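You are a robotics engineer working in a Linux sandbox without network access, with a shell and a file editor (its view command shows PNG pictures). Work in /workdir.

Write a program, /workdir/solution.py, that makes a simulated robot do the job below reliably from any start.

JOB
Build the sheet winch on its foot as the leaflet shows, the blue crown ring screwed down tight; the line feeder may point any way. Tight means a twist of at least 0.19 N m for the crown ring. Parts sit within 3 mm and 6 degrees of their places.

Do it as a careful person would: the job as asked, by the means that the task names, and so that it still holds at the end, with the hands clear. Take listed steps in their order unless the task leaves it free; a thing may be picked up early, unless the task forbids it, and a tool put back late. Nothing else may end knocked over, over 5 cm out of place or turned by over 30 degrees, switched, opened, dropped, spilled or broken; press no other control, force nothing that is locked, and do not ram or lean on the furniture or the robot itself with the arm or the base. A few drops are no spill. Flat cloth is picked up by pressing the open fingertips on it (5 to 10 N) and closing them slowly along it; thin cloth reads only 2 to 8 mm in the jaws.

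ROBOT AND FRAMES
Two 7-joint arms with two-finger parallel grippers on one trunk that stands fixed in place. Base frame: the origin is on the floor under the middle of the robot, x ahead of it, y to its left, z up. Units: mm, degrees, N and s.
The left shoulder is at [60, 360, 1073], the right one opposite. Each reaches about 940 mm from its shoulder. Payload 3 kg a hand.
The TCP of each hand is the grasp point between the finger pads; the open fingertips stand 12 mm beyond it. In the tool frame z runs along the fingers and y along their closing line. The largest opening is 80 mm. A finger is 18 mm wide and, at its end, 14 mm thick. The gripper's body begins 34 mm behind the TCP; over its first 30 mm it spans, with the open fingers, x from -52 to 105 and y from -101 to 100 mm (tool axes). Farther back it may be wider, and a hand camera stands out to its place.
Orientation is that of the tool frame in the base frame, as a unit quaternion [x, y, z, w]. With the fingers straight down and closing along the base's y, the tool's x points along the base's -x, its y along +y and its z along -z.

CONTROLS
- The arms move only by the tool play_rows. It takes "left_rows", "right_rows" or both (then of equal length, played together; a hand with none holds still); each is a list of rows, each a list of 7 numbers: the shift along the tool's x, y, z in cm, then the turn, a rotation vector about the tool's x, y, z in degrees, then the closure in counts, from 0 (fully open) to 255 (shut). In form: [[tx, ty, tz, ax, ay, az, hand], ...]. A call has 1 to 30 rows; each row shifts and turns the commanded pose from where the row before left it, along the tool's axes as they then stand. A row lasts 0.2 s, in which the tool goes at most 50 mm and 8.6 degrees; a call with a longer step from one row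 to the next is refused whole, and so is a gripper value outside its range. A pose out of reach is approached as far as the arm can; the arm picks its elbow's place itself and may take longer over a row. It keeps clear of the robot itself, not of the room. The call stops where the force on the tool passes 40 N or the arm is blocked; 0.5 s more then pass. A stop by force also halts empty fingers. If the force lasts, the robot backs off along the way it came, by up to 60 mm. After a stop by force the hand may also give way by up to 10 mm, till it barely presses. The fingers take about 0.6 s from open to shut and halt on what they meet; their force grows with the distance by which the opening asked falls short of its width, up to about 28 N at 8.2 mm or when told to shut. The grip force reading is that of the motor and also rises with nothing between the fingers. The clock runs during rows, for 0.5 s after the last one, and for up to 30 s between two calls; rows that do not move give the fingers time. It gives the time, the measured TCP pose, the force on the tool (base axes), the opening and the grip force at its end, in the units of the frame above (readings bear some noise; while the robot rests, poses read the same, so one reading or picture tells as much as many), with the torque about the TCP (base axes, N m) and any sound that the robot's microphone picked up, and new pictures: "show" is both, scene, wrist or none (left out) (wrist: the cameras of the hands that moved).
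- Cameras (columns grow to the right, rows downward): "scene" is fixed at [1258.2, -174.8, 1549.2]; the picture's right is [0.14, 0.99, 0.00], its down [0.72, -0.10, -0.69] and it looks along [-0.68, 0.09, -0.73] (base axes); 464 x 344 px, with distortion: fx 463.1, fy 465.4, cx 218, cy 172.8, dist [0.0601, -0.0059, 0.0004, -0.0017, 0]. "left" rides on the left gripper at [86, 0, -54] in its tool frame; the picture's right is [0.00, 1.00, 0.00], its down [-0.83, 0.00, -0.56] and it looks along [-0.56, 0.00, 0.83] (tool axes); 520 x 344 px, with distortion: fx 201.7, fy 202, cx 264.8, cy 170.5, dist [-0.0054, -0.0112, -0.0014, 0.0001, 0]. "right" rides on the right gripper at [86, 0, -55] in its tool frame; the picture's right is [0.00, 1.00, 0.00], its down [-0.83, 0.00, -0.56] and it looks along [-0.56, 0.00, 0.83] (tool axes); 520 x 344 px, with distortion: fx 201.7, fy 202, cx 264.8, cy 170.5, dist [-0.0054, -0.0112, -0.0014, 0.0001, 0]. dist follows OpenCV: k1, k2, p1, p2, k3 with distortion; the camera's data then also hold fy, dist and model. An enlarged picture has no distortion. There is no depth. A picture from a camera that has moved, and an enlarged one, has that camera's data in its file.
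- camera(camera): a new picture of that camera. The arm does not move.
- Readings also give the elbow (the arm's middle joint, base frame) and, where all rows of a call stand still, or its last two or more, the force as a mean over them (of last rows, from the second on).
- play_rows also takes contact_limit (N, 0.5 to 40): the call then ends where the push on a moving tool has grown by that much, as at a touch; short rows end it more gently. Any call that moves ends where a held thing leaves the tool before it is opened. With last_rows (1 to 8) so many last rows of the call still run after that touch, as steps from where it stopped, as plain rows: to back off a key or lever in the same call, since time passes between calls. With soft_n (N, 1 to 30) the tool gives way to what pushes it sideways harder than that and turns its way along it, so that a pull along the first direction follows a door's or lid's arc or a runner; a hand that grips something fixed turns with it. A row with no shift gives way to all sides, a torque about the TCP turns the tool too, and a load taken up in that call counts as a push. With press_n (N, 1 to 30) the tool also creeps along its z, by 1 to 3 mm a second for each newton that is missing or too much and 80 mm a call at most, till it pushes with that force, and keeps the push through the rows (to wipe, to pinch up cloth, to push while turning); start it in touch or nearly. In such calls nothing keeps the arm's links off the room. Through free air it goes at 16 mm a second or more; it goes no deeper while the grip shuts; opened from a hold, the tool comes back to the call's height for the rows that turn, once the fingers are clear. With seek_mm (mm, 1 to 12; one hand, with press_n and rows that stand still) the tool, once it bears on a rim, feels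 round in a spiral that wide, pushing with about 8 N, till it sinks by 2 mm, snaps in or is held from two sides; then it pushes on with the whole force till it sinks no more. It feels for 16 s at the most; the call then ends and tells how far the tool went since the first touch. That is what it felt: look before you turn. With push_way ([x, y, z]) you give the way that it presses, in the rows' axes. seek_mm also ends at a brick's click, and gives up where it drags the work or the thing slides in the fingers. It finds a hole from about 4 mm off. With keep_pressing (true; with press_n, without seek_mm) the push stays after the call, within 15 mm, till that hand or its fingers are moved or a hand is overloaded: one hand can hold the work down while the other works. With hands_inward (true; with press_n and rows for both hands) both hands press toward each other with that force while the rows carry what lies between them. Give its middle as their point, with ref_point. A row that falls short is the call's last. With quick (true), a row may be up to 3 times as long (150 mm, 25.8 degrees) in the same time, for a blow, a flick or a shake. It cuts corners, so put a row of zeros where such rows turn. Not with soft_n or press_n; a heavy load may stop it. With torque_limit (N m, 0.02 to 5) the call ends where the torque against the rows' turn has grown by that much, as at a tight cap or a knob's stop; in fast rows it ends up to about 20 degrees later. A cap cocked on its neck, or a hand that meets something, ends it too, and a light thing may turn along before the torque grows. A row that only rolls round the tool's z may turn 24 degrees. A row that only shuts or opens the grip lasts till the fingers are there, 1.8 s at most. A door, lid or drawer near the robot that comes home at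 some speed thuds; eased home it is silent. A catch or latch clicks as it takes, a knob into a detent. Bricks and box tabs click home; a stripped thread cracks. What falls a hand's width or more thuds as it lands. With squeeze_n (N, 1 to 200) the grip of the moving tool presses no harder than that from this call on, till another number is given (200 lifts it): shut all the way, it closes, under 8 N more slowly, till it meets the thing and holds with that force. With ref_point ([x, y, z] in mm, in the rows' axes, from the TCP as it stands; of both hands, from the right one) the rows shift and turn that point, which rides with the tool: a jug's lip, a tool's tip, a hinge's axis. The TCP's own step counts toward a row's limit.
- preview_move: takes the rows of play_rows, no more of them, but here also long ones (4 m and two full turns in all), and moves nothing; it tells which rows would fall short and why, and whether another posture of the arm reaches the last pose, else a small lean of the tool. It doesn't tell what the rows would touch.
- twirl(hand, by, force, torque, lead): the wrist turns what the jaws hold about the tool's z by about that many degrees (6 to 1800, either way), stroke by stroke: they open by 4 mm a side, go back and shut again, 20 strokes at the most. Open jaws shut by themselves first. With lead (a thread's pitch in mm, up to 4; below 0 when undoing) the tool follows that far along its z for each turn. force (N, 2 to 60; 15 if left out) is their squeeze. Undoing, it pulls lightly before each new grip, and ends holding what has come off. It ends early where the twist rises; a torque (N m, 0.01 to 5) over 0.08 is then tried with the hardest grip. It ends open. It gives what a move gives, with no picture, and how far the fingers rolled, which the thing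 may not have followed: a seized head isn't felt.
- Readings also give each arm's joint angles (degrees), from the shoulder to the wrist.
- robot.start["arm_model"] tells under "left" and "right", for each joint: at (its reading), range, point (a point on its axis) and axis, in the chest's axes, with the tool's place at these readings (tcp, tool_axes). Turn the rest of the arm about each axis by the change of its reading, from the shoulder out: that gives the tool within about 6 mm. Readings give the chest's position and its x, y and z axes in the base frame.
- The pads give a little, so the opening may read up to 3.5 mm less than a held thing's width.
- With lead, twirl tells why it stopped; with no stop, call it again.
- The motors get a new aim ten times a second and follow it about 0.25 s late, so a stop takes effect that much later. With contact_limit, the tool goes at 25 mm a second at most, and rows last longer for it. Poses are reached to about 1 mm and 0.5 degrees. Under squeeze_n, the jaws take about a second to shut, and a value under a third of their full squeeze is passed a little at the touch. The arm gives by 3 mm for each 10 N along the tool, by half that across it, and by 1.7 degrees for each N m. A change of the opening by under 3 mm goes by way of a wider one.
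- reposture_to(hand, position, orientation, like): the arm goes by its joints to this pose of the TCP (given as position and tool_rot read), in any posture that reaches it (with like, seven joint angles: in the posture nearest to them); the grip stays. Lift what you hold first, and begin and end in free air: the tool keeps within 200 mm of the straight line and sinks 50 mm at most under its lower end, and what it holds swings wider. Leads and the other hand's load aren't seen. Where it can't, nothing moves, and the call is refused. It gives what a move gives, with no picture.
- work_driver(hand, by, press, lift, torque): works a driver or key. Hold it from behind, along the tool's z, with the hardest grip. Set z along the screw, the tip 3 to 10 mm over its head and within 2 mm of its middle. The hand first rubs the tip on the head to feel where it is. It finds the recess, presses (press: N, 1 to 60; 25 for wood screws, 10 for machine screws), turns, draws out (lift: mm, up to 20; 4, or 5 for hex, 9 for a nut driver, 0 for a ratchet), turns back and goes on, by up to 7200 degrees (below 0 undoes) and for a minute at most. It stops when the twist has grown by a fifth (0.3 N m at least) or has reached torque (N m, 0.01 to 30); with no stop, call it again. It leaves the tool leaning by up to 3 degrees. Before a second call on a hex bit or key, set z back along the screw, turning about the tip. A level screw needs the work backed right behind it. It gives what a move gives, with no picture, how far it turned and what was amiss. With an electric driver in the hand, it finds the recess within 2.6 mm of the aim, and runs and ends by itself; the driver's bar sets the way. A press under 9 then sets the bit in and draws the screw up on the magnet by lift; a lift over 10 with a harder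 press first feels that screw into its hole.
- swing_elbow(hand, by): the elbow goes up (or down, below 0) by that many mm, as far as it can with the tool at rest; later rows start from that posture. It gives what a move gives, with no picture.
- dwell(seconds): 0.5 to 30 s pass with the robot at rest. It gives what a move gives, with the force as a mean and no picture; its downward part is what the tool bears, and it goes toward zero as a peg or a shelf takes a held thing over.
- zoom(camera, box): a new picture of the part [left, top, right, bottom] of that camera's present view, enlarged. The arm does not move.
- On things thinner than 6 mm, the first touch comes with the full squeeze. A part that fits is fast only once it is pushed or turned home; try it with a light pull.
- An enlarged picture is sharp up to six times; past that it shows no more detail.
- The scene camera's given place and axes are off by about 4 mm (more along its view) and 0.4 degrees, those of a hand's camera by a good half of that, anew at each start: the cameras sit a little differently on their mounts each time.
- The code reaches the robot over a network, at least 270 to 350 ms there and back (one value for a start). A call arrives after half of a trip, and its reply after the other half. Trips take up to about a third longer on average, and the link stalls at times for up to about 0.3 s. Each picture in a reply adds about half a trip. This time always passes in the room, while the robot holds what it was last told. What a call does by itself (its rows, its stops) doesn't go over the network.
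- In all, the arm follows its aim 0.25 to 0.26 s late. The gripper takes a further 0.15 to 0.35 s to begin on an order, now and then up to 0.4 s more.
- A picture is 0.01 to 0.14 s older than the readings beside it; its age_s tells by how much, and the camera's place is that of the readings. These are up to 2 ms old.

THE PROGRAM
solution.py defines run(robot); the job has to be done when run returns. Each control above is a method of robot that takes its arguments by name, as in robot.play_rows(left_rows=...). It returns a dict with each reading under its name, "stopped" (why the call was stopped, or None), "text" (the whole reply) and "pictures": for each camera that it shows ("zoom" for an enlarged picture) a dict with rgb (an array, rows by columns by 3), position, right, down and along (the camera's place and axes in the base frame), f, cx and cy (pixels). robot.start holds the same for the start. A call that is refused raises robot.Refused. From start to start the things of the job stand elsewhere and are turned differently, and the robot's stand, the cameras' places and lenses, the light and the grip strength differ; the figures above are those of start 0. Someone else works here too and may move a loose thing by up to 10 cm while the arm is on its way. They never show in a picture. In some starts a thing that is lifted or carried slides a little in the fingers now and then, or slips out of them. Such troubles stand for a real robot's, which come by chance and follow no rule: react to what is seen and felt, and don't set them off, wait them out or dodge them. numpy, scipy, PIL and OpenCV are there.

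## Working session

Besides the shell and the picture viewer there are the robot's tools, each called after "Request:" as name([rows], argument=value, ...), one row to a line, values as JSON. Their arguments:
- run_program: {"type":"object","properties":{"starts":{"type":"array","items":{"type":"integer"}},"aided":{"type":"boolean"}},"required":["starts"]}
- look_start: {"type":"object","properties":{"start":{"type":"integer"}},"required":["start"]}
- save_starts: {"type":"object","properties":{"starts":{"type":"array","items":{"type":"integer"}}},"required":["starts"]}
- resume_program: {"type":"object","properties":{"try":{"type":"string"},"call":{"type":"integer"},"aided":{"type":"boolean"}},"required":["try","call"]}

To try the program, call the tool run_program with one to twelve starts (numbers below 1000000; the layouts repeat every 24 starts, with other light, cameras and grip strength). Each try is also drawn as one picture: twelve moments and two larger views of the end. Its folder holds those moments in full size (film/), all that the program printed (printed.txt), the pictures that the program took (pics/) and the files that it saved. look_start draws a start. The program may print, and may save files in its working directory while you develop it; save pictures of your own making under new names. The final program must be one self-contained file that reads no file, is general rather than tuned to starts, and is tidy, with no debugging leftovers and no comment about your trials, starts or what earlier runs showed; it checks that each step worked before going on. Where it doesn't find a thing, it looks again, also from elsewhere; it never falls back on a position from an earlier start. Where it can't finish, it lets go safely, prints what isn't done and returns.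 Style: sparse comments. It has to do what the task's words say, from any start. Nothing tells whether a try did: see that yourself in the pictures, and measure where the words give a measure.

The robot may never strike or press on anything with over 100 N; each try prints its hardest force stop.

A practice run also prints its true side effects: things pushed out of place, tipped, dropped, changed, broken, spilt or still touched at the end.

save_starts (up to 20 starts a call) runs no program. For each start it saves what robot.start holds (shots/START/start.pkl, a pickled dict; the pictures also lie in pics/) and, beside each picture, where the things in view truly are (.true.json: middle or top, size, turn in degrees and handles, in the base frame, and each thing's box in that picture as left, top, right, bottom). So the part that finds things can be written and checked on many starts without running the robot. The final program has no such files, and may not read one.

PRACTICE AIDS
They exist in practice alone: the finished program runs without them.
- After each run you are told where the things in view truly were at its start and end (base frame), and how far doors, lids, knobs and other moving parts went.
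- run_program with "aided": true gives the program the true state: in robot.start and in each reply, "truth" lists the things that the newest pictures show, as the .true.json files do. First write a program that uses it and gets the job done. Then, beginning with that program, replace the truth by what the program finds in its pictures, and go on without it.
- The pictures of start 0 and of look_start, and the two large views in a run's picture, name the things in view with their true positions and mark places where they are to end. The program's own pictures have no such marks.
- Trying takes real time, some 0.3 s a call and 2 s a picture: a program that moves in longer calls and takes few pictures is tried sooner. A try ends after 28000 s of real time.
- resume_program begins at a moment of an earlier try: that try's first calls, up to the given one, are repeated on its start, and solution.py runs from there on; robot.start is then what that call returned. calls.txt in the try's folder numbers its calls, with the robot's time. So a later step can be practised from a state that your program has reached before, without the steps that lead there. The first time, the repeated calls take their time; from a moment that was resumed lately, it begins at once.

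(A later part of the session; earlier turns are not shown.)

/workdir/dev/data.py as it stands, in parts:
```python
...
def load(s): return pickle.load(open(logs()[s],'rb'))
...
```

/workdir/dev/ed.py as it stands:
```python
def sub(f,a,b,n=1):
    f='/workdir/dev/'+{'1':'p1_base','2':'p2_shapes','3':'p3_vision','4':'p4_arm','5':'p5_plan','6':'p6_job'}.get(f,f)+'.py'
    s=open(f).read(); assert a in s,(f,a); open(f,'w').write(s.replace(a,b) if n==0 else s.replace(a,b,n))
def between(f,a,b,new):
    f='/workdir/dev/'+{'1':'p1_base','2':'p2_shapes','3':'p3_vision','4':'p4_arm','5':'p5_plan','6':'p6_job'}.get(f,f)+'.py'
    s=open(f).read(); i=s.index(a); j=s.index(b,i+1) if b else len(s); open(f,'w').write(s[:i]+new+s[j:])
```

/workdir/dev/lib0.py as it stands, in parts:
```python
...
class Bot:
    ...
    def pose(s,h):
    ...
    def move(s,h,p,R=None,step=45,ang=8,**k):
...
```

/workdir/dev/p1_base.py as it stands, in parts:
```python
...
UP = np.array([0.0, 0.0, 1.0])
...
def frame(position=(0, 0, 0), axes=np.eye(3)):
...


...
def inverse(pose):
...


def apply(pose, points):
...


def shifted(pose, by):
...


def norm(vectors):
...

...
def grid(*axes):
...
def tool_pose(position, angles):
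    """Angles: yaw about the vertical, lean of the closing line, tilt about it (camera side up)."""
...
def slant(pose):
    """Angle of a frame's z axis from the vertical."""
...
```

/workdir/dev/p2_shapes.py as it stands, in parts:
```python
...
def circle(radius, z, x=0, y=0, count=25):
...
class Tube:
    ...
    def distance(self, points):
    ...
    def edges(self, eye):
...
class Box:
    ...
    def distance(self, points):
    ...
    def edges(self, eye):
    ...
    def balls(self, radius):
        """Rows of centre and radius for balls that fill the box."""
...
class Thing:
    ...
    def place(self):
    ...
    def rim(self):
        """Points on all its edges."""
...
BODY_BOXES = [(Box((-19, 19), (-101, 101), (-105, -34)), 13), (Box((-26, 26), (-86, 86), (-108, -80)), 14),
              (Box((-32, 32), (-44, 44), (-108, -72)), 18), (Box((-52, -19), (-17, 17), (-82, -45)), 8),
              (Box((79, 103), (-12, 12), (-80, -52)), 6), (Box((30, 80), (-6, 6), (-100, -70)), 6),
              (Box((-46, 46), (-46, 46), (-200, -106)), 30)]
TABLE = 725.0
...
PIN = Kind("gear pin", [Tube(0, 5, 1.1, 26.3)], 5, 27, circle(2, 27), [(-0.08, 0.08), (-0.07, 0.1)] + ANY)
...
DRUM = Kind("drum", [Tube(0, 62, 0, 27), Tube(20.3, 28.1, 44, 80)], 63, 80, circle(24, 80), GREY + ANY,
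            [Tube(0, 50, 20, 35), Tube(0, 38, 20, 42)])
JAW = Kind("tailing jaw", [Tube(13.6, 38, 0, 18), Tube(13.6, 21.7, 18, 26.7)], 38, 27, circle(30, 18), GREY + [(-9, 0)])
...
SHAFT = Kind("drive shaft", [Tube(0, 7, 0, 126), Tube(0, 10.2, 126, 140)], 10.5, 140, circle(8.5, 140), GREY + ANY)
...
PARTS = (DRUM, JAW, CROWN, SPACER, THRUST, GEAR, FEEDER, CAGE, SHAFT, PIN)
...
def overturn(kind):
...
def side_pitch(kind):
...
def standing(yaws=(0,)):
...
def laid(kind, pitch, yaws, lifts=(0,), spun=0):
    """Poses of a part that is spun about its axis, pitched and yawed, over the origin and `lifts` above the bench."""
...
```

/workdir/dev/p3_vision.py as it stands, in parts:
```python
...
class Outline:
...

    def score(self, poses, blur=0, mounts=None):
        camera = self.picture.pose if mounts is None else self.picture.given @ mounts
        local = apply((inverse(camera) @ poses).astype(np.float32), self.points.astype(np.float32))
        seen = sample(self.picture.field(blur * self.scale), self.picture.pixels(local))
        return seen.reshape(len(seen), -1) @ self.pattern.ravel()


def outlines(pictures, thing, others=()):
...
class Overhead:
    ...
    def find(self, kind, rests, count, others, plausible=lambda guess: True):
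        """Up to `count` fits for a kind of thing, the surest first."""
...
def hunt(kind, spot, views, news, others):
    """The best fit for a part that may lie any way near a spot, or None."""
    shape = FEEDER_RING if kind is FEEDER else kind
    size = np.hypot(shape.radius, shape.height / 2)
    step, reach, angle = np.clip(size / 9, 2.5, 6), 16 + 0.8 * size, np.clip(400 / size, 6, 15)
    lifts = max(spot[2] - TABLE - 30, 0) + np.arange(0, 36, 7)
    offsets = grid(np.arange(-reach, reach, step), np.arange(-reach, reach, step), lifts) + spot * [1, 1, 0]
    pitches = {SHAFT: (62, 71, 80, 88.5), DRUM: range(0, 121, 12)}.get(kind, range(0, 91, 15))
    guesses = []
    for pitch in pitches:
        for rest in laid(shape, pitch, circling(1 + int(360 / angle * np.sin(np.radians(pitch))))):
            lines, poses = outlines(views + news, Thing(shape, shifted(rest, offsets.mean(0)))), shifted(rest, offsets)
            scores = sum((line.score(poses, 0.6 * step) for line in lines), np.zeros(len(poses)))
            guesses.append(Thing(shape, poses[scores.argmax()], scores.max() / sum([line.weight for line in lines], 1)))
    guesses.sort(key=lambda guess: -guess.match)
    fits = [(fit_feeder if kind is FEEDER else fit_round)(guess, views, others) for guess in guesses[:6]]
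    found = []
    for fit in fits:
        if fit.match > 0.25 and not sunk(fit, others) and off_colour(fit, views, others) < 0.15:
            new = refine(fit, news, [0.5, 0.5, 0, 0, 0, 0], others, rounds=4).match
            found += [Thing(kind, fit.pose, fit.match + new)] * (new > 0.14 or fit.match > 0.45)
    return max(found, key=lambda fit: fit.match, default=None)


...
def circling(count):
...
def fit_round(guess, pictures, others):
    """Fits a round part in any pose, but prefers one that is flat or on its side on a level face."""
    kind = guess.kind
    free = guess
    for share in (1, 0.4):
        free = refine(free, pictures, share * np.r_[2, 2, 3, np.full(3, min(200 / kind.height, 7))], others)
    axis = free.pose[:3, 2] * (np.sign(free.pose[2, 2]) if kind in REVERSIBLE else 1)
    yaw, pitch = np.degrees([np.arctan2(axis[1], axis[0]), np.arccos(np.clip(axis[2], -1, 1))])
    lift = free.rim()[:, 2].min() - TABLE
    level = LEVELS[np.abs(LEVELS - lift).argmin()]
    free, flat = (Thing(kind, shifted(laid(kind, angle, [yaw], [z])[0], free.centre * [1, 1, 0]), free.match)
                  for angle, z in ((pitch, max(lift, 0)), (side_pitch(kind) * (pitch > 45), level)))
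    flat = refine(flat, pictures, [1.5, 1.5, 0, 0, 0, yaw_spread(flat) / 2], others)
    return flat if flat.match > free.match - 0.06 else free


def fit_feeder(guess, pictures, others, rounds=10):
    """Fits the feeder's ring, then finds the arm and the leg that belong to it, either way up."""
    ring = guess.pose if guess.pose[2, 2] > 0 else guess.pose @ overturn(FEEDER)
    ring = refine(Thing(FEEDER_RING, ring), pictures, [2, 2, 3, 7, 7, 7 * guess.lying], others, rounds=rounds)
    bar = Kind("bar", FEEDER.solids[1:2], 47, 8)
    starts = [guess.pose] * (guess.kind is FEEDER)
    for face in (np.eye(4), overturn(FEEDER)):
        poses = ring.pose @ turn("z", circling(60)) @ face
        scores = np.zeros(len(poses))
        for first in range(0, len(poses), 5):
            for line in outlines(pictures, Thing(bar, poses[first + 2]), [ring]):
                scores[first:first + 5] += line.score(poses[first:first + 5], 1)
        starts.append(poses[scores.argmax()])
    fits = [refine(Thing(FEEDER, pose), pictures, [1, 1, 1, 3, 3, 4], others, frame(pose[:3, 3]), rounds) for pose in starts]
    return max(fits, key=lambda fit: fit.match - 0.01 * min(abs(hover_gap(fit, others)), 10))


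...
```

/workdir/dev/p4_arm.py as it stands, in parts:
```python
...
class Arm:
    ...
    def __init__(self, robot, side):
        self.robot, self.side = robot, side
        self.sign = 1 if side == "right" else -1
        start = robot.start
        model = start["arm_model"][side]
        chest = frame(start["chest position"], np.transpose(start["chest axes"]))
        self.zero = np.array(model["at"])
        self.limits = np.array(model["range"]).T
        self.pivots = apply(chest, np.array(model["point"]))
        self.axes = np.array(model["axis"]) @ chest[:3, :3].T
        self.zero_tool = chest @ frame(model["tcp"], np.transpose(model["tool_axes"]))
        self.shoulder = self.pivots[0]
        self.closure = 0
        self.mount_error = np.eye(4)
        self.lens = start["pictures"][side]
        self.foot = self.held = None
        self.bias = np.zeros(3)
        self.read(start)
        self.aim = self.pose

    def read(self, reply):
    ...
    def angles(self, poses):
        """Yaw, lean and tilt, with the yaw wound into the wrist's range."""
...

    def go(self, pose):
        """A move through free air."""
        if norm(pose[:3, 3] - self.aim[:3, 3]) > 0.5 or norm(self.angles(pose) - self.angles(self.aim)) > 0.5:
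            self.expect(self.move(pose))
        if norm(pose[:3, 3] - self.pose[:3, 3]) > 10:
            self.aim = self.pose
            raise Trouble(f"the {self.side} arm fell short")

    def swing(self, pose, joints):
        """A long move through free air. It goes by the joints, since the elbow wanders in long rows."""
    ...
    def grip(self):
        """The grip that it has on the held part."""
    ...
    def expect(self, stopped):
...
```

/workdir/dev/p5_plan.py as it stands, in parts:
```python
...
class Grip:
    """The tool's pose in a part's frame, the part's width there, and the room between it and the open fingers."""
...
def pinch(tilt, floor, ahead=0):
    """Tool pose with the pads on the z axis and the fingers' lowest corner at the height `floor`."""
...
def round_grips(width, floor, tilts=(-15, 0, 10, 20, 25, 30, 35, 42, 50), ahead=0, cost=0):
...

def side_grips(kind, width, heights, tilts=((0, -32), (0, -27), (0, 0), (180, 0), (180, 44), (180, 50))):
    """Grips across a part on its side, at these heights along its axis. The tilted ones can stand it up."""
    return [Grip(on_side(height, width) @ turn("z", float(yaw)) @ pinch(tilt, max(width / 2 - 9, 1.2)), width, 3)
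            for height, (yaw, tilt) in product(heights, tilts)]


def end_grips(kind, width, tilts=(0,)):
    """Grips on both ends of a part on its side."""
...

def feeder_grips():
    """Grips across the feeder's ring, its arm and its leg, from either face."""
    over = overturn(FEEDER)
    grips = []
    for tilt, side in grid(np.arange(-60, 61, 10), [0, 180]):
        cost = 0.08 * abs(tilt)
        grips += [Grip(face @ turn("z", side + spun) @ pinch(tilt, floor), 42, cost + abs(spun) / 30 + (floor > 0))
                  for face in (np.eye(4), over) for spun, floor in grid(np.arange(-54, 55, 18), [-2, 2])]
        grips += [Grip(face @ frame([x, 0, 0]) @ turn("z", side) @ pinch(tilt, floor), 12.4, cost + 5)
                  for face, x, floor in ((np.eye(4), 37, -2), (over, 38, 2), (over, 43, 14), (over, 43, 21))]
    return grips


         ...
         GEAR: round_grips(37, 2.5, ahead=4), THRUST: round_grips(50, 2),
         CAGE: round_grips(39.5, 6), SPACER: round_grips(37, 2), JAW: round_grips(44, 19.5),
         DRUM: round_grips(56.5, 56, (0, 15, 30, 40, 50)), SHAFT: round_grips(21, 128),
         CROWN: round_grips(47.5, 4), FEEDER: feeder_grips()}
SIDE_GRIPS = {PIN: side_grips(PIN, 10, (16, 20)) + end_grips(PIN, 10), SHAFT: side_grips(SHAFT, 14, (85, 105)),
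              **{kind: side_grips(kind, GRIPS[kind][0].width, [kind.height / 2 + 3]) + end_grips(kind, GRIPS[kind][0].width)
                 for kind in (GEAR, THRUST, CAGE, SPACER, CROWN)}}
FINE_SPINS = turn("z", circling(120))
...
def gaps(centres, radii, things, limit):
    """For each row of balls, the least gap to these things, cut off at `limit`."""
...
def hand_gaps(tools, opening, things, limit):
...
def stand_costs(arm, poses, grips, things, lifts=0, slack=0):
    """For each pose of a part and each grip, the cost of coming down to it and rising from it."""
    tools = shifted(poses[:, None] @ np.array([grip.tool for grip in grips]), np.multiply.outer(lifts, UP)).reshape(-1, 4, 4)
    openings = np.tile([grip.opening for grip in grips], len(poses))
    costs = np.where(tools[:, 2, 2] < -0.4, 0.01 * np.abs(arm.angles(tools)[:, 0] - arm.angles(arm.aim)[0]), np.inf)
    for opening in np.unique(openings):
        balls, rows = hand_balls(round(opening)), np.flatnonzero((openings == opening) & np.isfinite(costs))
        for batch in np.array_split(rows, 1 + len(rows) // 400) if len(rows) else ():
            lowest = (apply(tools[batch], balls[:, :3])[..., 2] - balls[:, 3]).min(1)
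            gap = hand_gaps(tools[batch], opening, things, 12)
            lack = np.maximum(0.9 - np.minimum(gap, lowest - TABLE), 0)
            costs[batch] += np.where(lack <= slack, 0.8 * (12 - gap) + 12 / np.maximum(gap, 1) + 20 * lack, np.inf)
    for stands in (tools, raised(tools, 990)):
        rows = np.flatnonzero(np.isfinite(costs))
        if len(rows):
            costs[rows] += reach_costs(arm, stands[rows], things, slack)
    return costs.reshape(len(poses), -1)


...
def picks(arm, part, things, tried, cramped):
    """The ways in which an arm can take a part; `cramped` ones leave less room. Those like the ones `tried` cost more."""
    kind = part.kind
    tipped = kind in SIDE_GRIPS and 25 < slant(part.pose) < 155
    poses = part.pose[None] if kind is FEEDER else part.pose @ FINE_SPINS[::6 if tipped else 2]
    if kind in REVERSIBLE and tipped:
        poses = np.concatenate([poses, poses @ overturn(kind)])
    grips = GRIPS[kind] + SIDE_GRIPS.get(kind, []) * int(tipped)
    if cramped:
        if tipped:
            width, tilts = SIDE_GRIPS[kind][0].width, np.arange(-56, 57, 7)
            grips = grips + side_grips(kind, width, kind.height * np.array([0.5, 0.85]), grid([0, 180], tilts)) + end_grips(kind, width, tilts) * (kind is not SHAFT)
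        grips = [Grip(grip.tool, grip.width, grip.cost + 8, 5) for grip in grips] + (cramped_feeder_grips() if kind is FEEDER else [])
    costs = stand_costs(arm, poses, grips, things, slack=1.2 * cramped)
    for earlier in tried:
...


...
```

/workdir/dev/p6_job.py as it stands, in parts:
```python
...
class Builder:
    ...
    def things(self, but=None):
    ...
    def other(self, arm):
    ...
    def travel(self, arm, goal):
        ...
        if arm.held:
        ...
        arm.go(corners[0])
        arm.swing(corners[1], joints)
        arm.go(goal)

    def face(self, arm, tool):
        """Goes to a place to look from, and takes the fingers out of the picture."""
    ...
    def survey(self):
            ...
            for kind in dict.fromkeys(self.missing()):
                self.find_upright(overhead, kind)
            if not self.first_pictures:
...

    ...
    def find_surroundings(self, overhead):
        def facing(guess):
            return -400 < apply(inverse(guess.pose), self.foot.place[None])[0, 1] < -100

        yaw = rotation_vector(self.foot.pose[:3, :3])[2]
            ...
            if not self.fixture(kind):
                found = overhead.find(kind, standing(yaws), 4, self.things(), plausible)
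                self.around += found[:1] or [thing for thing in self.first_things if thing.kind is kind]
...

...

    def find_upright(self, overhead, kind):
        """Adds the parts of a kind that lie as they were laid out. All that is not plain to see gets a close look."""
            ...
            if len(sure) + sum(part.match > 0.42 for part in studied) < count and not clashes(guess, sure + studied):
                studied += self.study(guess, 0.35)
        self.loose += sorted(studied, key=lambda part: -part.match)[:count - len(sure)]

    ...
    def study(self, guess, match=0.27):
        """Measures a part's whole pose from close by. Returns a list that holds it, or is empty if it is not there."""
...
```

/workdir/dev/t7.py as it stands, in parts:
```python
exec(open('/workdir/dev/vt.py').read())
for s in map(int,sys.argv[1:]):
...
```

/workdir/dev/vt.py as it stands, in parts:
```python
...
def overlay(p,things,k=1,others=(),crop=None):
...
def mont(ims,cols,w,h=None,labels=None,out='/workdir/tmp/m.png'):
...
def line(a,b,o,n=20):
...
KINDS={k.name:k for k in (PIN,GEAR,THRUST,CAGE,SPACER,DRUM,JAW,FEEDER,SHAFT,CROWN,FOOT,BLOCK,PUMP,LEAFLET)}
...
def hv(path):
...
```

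View /workdir/tmp/m.png

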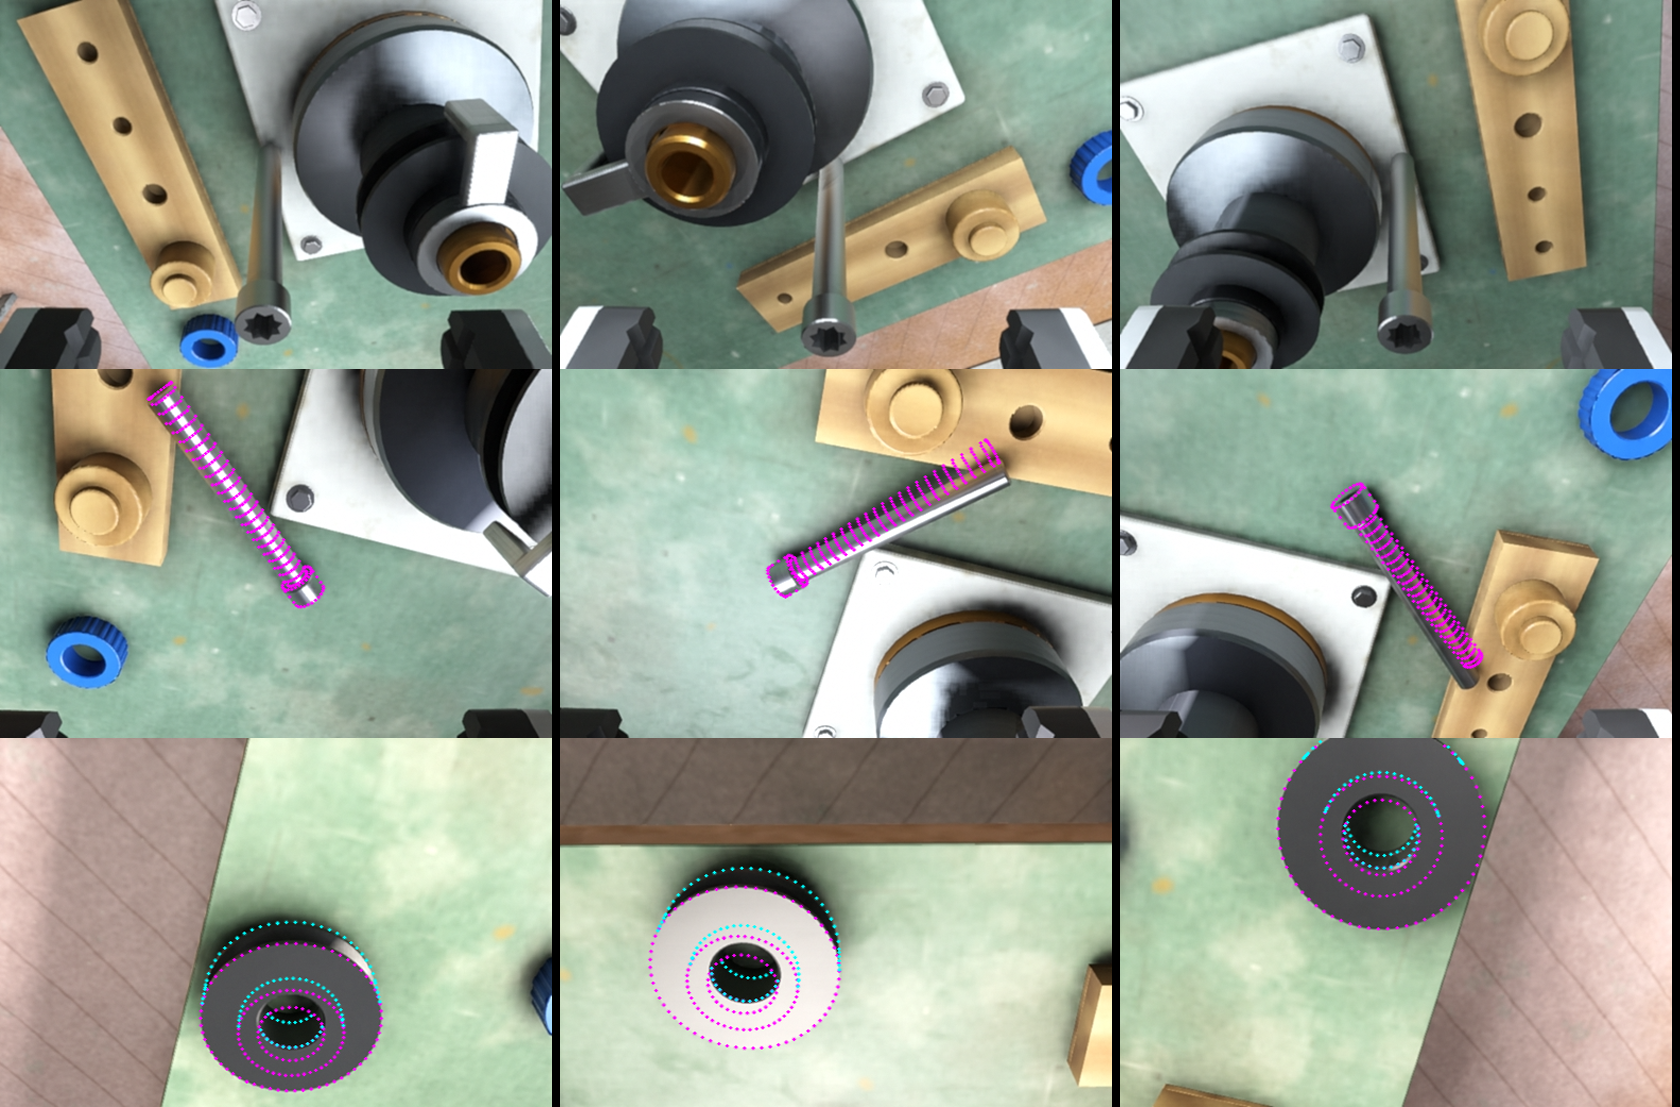

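```bash
cd /workdir; ls runs/024_start26/pics | head -4; cat runs/024_start26/pics/000_scene.json; cat > tmp/q.py <<'E'
exec(open('/workdir/dev/vt.py').read())
exec(open('/workdir/dev/p4_arm.py').read());exec(open('/workdir/dev/p5_plan.py').read())
import json
d=json.load(open('/workdir/runs/024_start26/pics/000_scene.json'))
im=cv2.imread('/workdir/runs/024_start26/film/11_474s.png'); print(im.shape)
k=6; im=cv2.resize(im,None,fx=k,fy=k,interpolation=cv2.INTER_CUBIC)
C=frame(d['position'],np.c_[d['right'],d['down'],d['along']])
def pr(P):
    q=apply(inverse(C),P); K=np.array([[d['f'],0,d['cx']],[0,d.get('fy',d['f']),d['cy']],[0,0,1]])
    return (cv2.projectPoints(q,np.zeros(3),np.zeros(3),K,np.array(d['dist'],float))[0][:,0]+.5)*k
T=tool_pose((620.8,7.3,817.8),(-124,0,44))
o=im.copy()
for b,c in [(b,(0,0,255)) for b,r in BODY_BOXES]+[(Box((-30,30),(0,90),(-160,-105)),(255,0,0))]:
    for u,v in pr(apply(T,b.edges(np.array([0,0,900.]))[:,:3])): cv2.circle(o,(int(u),int(v)),2,c,-1)
for u,v in pr(np.vstack([circle(10,869,620,-110),circle(12,873,610,50)])): cv2.circle(o,(int(u),int(v)),2,(0,255,0),-1)
cv2.imwrite('tmp/m.png',np.hstack([x[350:1350,850:1750] for x in (im,o)]))
E
python3 tmp/q.py
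```

```text
000_left.json
000_left.png
000_right.json
000_right.png
{"position": [1145.2, -278.0, 1601.0], "right": [0.4707, 0.8823, 0.0], "down": [0.7025, -0.3748, -0.605], "along": [-0.5338, 0.2848, -0.7962], "f": 425.2, "cx": 218.0, "cy": 172.8, "fy": 427.3, "dist": [0.0601, -0.0059, 0.0004, -0.0017, 0], "model": "radial", "age_s": 0.095}(400, 640, 3)
```

View /workdir/tmp/m.png

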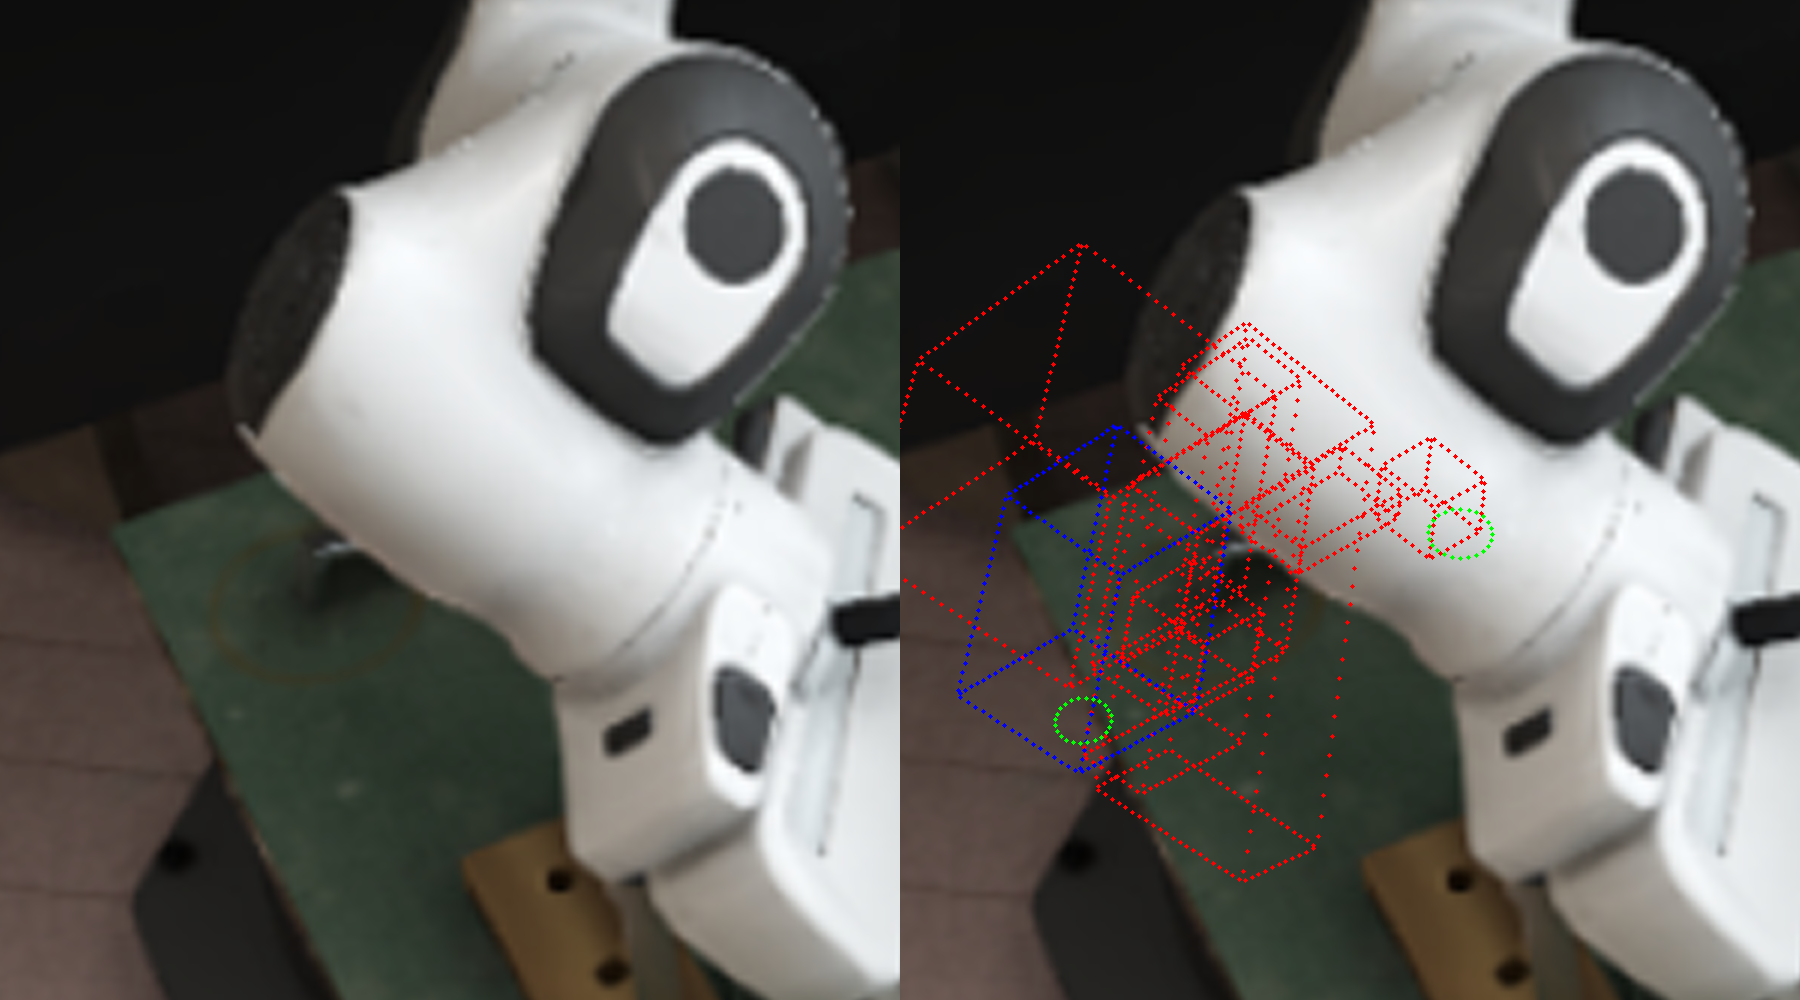

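```bash
cd /workdir; python3 - <<'E'
s=open('tmp/q.py').read()
s=s.replace("K=np.array([[d['f'],0,d['cx']],[0,d.get('fy',d['f']),d['cy']],[0,0,1]])","f=d['f']*400/344; K=np.array([[f,0,319.5],[0,f,199.5],[0,0,1]])").replace("np.array(d['dist'],float)","np.zeros(5)").replace("x[350:1350,850:1750]","x[700:1600,1250:2100]").replace("for b,r in BODY_BOXES]","for b,r in BODY_BOXES[:1]]")
open('tmp/q.py','w').write(s)
E
python3 tmp/q.py
```

```text
(400, 640, 3)
```

View /workdir/tmp/m.png

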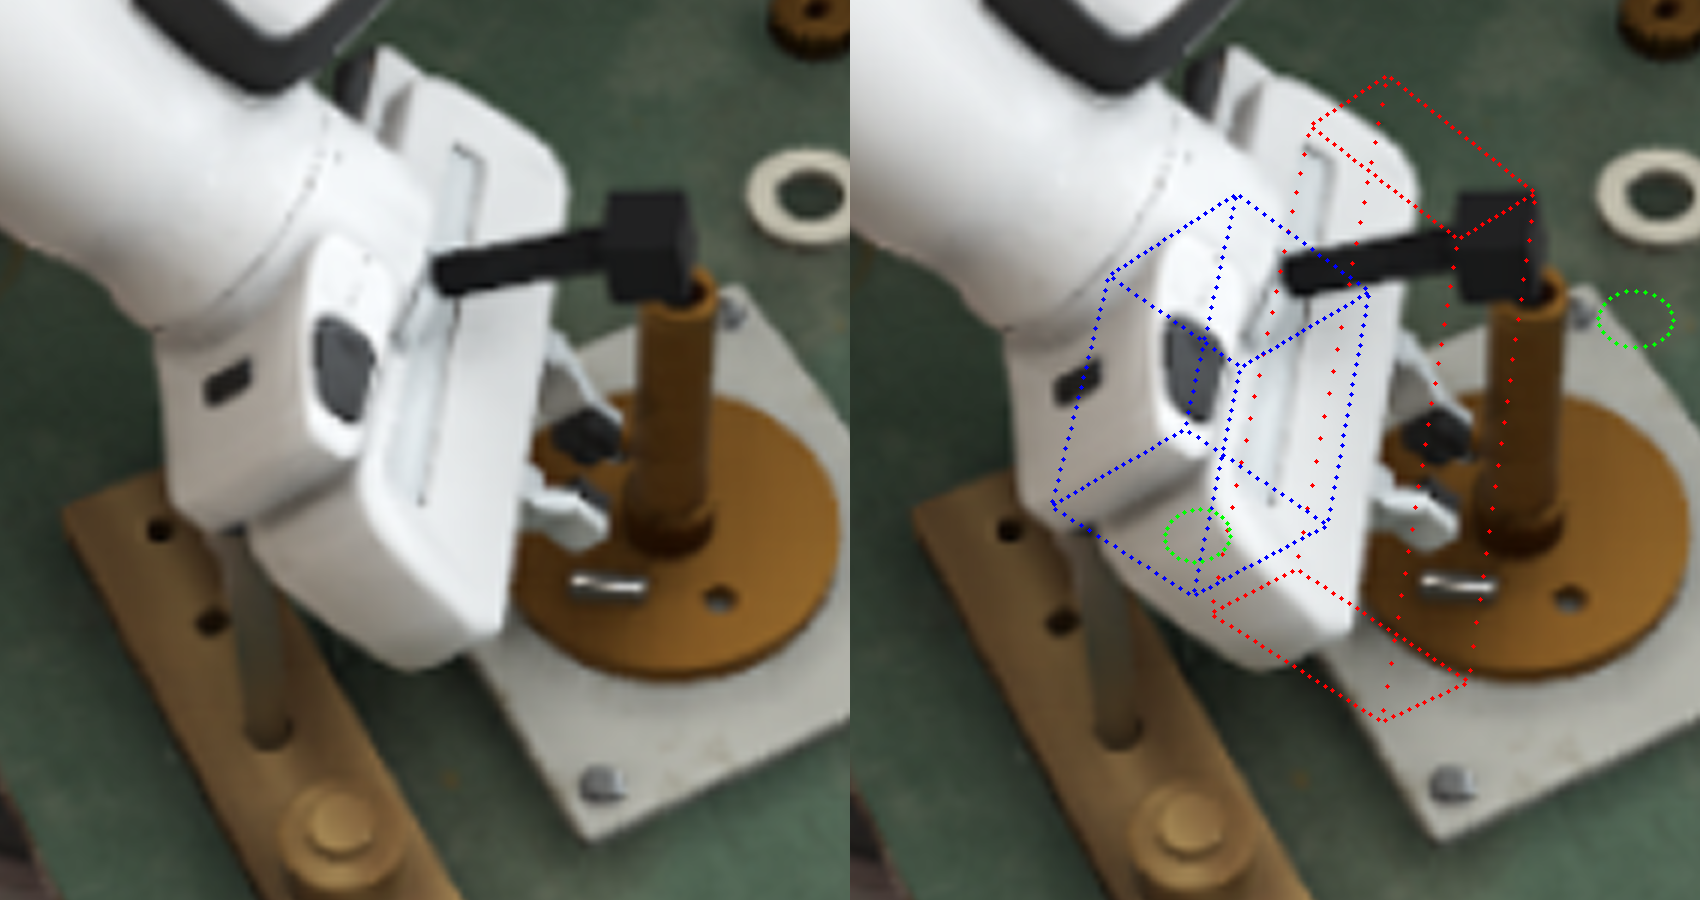

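```bash
cd /workdir; mkdir -p dev/v5; cp dev/p?_*.py dev/v5/; cat dev/t17.py dev/t36.py
```

```text
# offline dry run of the planner: t17.py start...   (env LYING=kindname,yaw lays one part down)
exec(open('/workdir/dev/vt.py').read())
for f in ('p4_arm','p5_plan','p6_job'): exec(compile(open('/workdir/dev/%s.py'%f).read(),f,'exec'))
import os
class R: pass
FOOTS={5:(750,-10,90),10:(750,-10,90),15:(750,-10,90),6:(610,150,0),19:(610,150,0),16:(610,100,0)}
F=pickle.load(open('/workdir/tmp/feed.pkl','rb'))
class Dry(Builder):
    out=None
    def take(s,part,pick):
        s.active=pick.arm; s.tried.append(pick); s.loose.remove(part); pick.arm.held=Thing(part.kind,inverse(pick.grip.tool)); pick.arm.opening=pick.grip.width-1
        s.out.append('%s %s%.0f t%.0f%s'%(part.kind.name.split()[-1][:3],pick.arm.side[0],pick.cost,pick.arm.angles(pick.tool)[2],'!'*(pick.grip.play<9)))
    def hover(s,arm,goal):
        costs,(drop,)=goal.costs(arm,arm.held.kind,[arm.grip()],s.things()); pose=goal.poses[costs.argmin()]
        s.out[-1]+='>%.0f'%costs.min()+(' d%d'%drop if drop else '')+(' ASIDE t%.0f %s'%(slant(pose),pose[:2,3].round()) if not goal.entry else ''); return pose,drop
    def lower(s,*a): return True
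    def release(s,arm): arm.held=None
    def set_down(s,arm,pose): arm.held=None
    def study(s,g,m=0): return [g]
    def shove(s,p): s.out.append("SHOVE")
    def seated(s,*a): return True
def world(s):
    L=load(s); r=R(); r.start=L['start']; B=Dry(r); B.out=[]; x,y,a=FOOTS.get(s,(610,50,0)); B.foot=Thing(FOOT,frame([x,y,TABLE])@turn('z',float(a)))
    for arm in B.arms: arm.foot=B.foot
    T=truths(L)
    if s==10: T.append(dict(name='leaflet',centre=[1074,24],yaw=-90))
    for t in T:
        if t['name']=='leaflet': B.around.append(Thing(LEAFLET,frame([*t['centre'][:2],TABLE])@turn('z',float(t['yaw']))@frame([0,-96,0])))
        elif t['name']=='line feeder': B.loose.append(Thing(FEEDER,F[s]))
        elif t['name'] in NAMES: th=true_thing(t); (B.loose if th.kind in GRIPS else B.around).append(th)
    rims=np.vstack([t.rim() for t in B.things()]); B.bench=cv2.convexHull(rims[rims[:,2]<TABLE+5,:2].astype(np.float32))
    return B
def dry(B,upto=13):
    n=0
    while len(B.built)<upto:
        k=len(B.built); n+=1
        try:
            if n>5: raise Trouble('loop')
            B.advance()
        except Trouble as e:
            part=[t for t in B.loose if t.kind is STEPS[k][0]][0]; B.out.append('FAIL %s @%s'%(e,part.place[:2].round())); B.loose.remove(part); B.built.append(Thing(part.kind,B.seat(B.active).poses[0]))
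        if len(B.built)>k: n=0
if __name__=='__main__':
  for s in map(int,sys.argv[1:]):
    B=world(s); t0=time.time(); dry(B); print(s,'|'.join(B.out),'%.0fs'%(time.time()-t0),flush=True)
# Monte Carlo: pins (or other kind) lying on/near the foot. t36.py start kind step n [seed]
__name__='x'; exec(open('/workdir/dev/t17.py').read())
def drop(B,kind,rnd,R=125):
    while 1:
        r=R*np.sqrt(rnd.uniform()) if rnd.uniform()<.5 else 60*np.sqrt(rnd.uniform()); a=rnd.uniform(0,2*np.pi); xy=B.foot.place[:2]+r*np.array([np.cos(a),np.sin(a)]); yaw=rnd.uniform(0,360)
        pitch=side_pitch(kind) if kind in (PIN,SHAFT) or (kind is CAGE and rnd.uniform()<.5) else 0
        for lift in (22,19,12,0):
            part=Thing(kind,shifted(laid(kind,pitch,[yaw],[lift])[0],[*xy,0]))
            under=np.array([[*xy,TABLE+lift-.6]])
            if (lift==0 or min(t.distance(under,9).min() for t in [B.foot,B.fixture(BLOCK)])<.2) and min(t.distance(part.rim(),9).min() for t in B.things())>-.2: return part,lift,yaw
def scene(s,kind,step,seed):
    B=world(s); rnd=np.random.default_rng(seed)
    for k in range(step):
        B.loose.remove([t for t in B.loose if t.kind is STEPS[k][0]][0]); B.built.append(Thing(STEPS[k][0],B.seat(B.active).poses[0]))
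    B.loose.remove([t for t in B.loose if t.kind is kind][0])
    part,lift,yaw=drop(B,kind,rnd); B.loose.append(part); return B,part,lift,yaw
if len(sys.argv)>4:
  for s in map(int,sys.argv[1].split(',')):
    kind,step=globals()[sys.argv[2]],int(sys.argv[3]); bad=0
    for n in range(int(sys.argv[4])):
        B,part,lift,yaw=scene(s,kind,step,n); t0=time.time(); things=B.things(part)
        loc=apply(inverse(B.foot.pose),part.centre[None])[0]; rel=(yaw-np.degrees(np.arctan2(*(part.centre-B.foot.place)[1::-1]))+90)%180-90
        cnt=[sum(len(picks(arm,part,things,[],False)) for arm in B.arms)]
        if not cnt[0]: cnt.append(sum(len(picks(arm,part,things,[],True)) for arm in B.arms))
        if not cnt[-1]: bad+=1; print(' ',s,n,loc.round(),'r%.0f'%norm(loc[:2]),'lift',lift,'rel%.0f'%rel,'yaw%.0f'%(yaw%180),cnt,'%.0fs'%(time.time()-t0),flush=True)
    print(s,'bad',bad)
```

```bash
cd /workdir; cat > tmp/e.py <<'E'
exec(open('/workdir/dev/ed.py').read())
# hand model
sub('2',"""              (Box((-46, 46), (-46, 46), (-200, -106)), 30)]""","""              (Box((-46, 46), (-46, 46), (-200, -106)), 30), (Box((-36, 36), (-92, 92), (-165, -104)), 16)]""")
sub('5',"""    costs = np.where(tools[:, 2, 2] < -0.4,""","""    overhangs = [thing for thing in things if thing.kind in PARTS and thing.rim()[:, 2].max() > TABLE + 110]
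    costs = np.where(tools[:, 2, 2] < -0.4,""")
sub('5',"""            gap = hand_gaps(tools[batch], opening, things, 12)
""","""            gap = hand_gaps(tools[batch], opening, things, 12)
            for rise in (25, 50, 80):
                clear = np.flatnonzero(gap > -slack)
                gap[clear] = np.minimum(gap[clear], hand_gaps(shifted(tools[batch[clear]], rise * UP), opening, overhangs, 12))
""")
sub('4','''    def go(self, pose):
        """A move through free air."""
        if norm(pose[:3, 3] - self.aim[:3, 3]) > 0.5 or norm(self.angles(pose) - self.angles(self.aim)) > 0.5:
            self.expect(self.move(pose))''','''    def go(self, pose, **options):
        """A move through free air."""
        if norm(pose[:3, 3] - self.aim[:3, 3]) > 0.5 or norm(self.angles(pose) - self.angles(self.aim)) > 0.5:
            self.expect(self.move(pose, **options))''')
sub('6',"""        arm.swing(corners[1], joints)
        arm.go(goal)
""","""        arm.swing(corners[1], joints)
        near = gaps(apply(np.linspace(corners[1], goal, 8), balls[:, :3]), balls[:, 3], self.things(), 9).min() < 7
        arm.go(goal, **({"contact_limit": 10} if near else {}))
""")
# leaflet
sub('6',"""            return -400 < apply(inverse(guess.pose), self.foot.place[None])[0, 1] < -100
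""","""            to_foot, to_robot = apply(inverse(guess.pose), np.array([self.foot.place, [0, 0, TABLE]]))[:, 1]
            return -400 < to_foot < -100 and to_robot < 0
""")
sub('6',"overhead.find(kind, standing(yaws), 4, self.things(), plausible)","overhead.find(kind, standing(yaws), 8, self.things(), plausible)")
# thresholds
sub('6',"self.find_upright(overhead, kind)","self.find_upright(overhead, kind, 0.35 if kind is PIN and not any(shift) else 0.28)")
sub('6',"def find_upright(self, overhead, kind):","def find_upright(self, overhead, kind, match):")
sub('6',"studied += self.study(guess, 0.35)","studied += self.study(guess, match)")
# hunt
between('3',"    pitches = {SHAFT","    guesses.sort",'''    guesses = []
    for pitch in np.linspace(0, 90, 11 if kind is SHAFT else 7)[1] * np.arange(15 if kind is SHAFT else 13 if kind in (JAW, DRUM) else 7):
        for rest in laid(shape, pitch, circling(1 + int(360 / angle * np.sin(np.radians(pitch))))):
            lines = [line.thinned(70) for line in outlines(views + news, Thing(shape, shifted(rest, offsets.mean(0))))]
            poses = shifted(rest, offsets)
            scores = sum((line.score(poses, 0.6 * step) for line in lines), np.zeros(len(poses)))
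            guesses.append(Thing(shape, poses[scores.argmax()], scores.max() / sum([line.weight for line in lines], 1)))
''')
sub('3',"    for pitch in np.linspace(0, 90, 11 if kind is SHAFT else 7)[1] * np.arange(15 if kind is SHAFT else 13 if kind in (JAW, DRUM) else 7):",
"    for pitch in range(0, 127, 9) if kind is SHAFT else range(0, 181 if kind in (JAW, DRUM) else 91, 15):")
sub('3',"""    def score(self, poses, blur=0, mounts=None):""","""    def thinned(self, count):
        \"\"\"Keeps about so many points.\"\"\"
        every = 1 + len(self.points) // count
        self.points, self.pattern = self.points[::every], every * self.pattern[::every]
        return self

    def score(self, poses, blur=0, mounts=None):""")
sub('3',"""            found += [Thing(kind, fit.pose, fit.match + new)] * (new > 0.14 or fit.match > 0.45)
""","""            afloat = min(abs(gap_under(fit.rim(), others)), 10)
            found += [Thing(kind, fit.pose, fit.match + new - 0.01 * afloat)] * (new > 0.14 or fit.match > 0.45)
""")
between('3',"    return max(fits, key=lambda fit: fit.match - 0.01 * min(abs(hover_gap",None,'''    end = grid([42, 46], [-6, 6], [-22, 8])
    return max(fits, key=lambda fit: fit.match - 0.01 * min(abs(gap_under(apply(fit.pose, end), others)), 10))


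def gap_under(points, others):
    """Least gap between these points and what could bear them."""
    return min(points[:, 2].min() - TABLE, *(other.distance(points, 30).min() for other in others))
''')
sub('3',"(side_pitch(kind) * (pitch > 45), level)))","((0, side_pitch(kind), 180)[round(pitch / 90)], level)))")
sub('3',"return flat if flat.match > free.match - 0.06 else free","return flat if flat.match > free.match - 0.06 and gap_under(flat.rim(), others) > -2.5 else free")
# grips
sub('5',"JAW: round_grips(44, 19.5),\n","JAW: round_grips(44, 19.5) + jaw_rim_grips(),\n")
sub('5',"def feeder_grips():",'''def jaw_rim_grips():
    """Grips across the whole jaw when it lies upside down."""
    return [Grip(overturn(JAW) @ pinch(tilt, floor), 76, 6 + floor / 4, 4) for tilt, floor in grid([-48, -40, -32, 0, 40, 48, 56], [8, 13])]


def feeder_grips():''')
sub('5',"""SHAFT: side_grips(SHAFT, 14, (85, 105)),
""","""SHAFT: side_grips(SHAFT, 14, (85, 105)),
              JAW: round_grips(44, 19.5, (-50, -42, -35, 56), cost=3),
""")
sub('5',"""        if tipped:
            width, tilts = SIDE_GRIPS[kind][0].width, np.arange(-56, 57, 7)
            grips = grips + side_grips(kind, width, kind.height * np.array([0.5, 0.85]), grid([0, 180], tilts)) + end_grips(kind, width, tilts) * (kind is not SHAFT)
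        grips = [Grip(grip.tool, grip.width, grip.cost + 8, 5) for grip in grips]""","""        if tipped and kind is not JAW:
            width, tilts = SIDE_GRIPS[kind][0].width, np.arange(-56, 57, 7)
            heights = np.arange(25, 120, 15) if kind is SHAFT else kind.height * np.array([0.5, 0.85])
            grips = grips + side_grips(width, heights, grid([0, 180], tilts)) + end_grips(kind, width, tilts) * (kind is not SHAFT)
        grips = [Grip(grip.tool, grip.width, grip.cost + 8, min(grip.play, 5)) for grip in grips]""")
sub('5',"side_grips(kind, ","side_grips(",0); sub('5',"side_grips(PIN, ","side_grips("); sub('5',"side_grips(SHAFT, ","side_grips(")
E
python3 tmp/e.py; grep -n "side_grips" dev/p5_plan.py; cat > tmp/q.py <<'E'
exec(open('/workdir/dev/vt.py').read())
ims=[]
for r,n in (('024_start24',66),('024_start32',81),('024_start28',52)):
    d=hv('/workdir/runs/%s/ov%03d.pkl'%(r,n)); t0=time.time()
    f=hunt(KINDS[d['kind']],d['spot'],d['P'],d['N'],d['things']); print(r,f and (f.centre,slant(f.pose),f.match),time.time()-t0,flush=True)
    ims+=[overlay(p,[f] if f else []) for p in d['P']]
mont(ims,3,460)
E
python3 tmp/q.py
```

```text
28:def side_grips(width, heights, tilts=((0, -32), (0, -27), (0, 0), (180, 0), (180, 44), (180, 50))):
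80:SIDE_GRIPS = {PIN: side_grips(10, (16, 20)) + end_grips(PIN, 10), SHAFT: side_grips(14, (85, 105)),
82:              **{kind: side_grips(GRIPS[kind][0].width, [kind.height / 2 + 3]) + end_grips(kind, GRIPS[kind][0].width)
199:            grips = grips + side_grips(width, heights, grid([0, 180], tilts)) + end_grips(kind, width, tilts) * (kind is not SHAFT)
024_start24 (array([612.77, -29.74, 807.  ]), np.float64(0.0), np.float64(0.7275668061829067)) 70.67905783653259
024_start32 (array([702.34, -46.18, 741.03]), np.float64(96.2552352107744), np.float64(0.720898613315939)) 52.54049491882324
024_start28 (array([ 863.95, -149.72,  738.65]), np.float64(179.99999914622634), np.float64(1.1135213798042116)) 13.168190479278564
```

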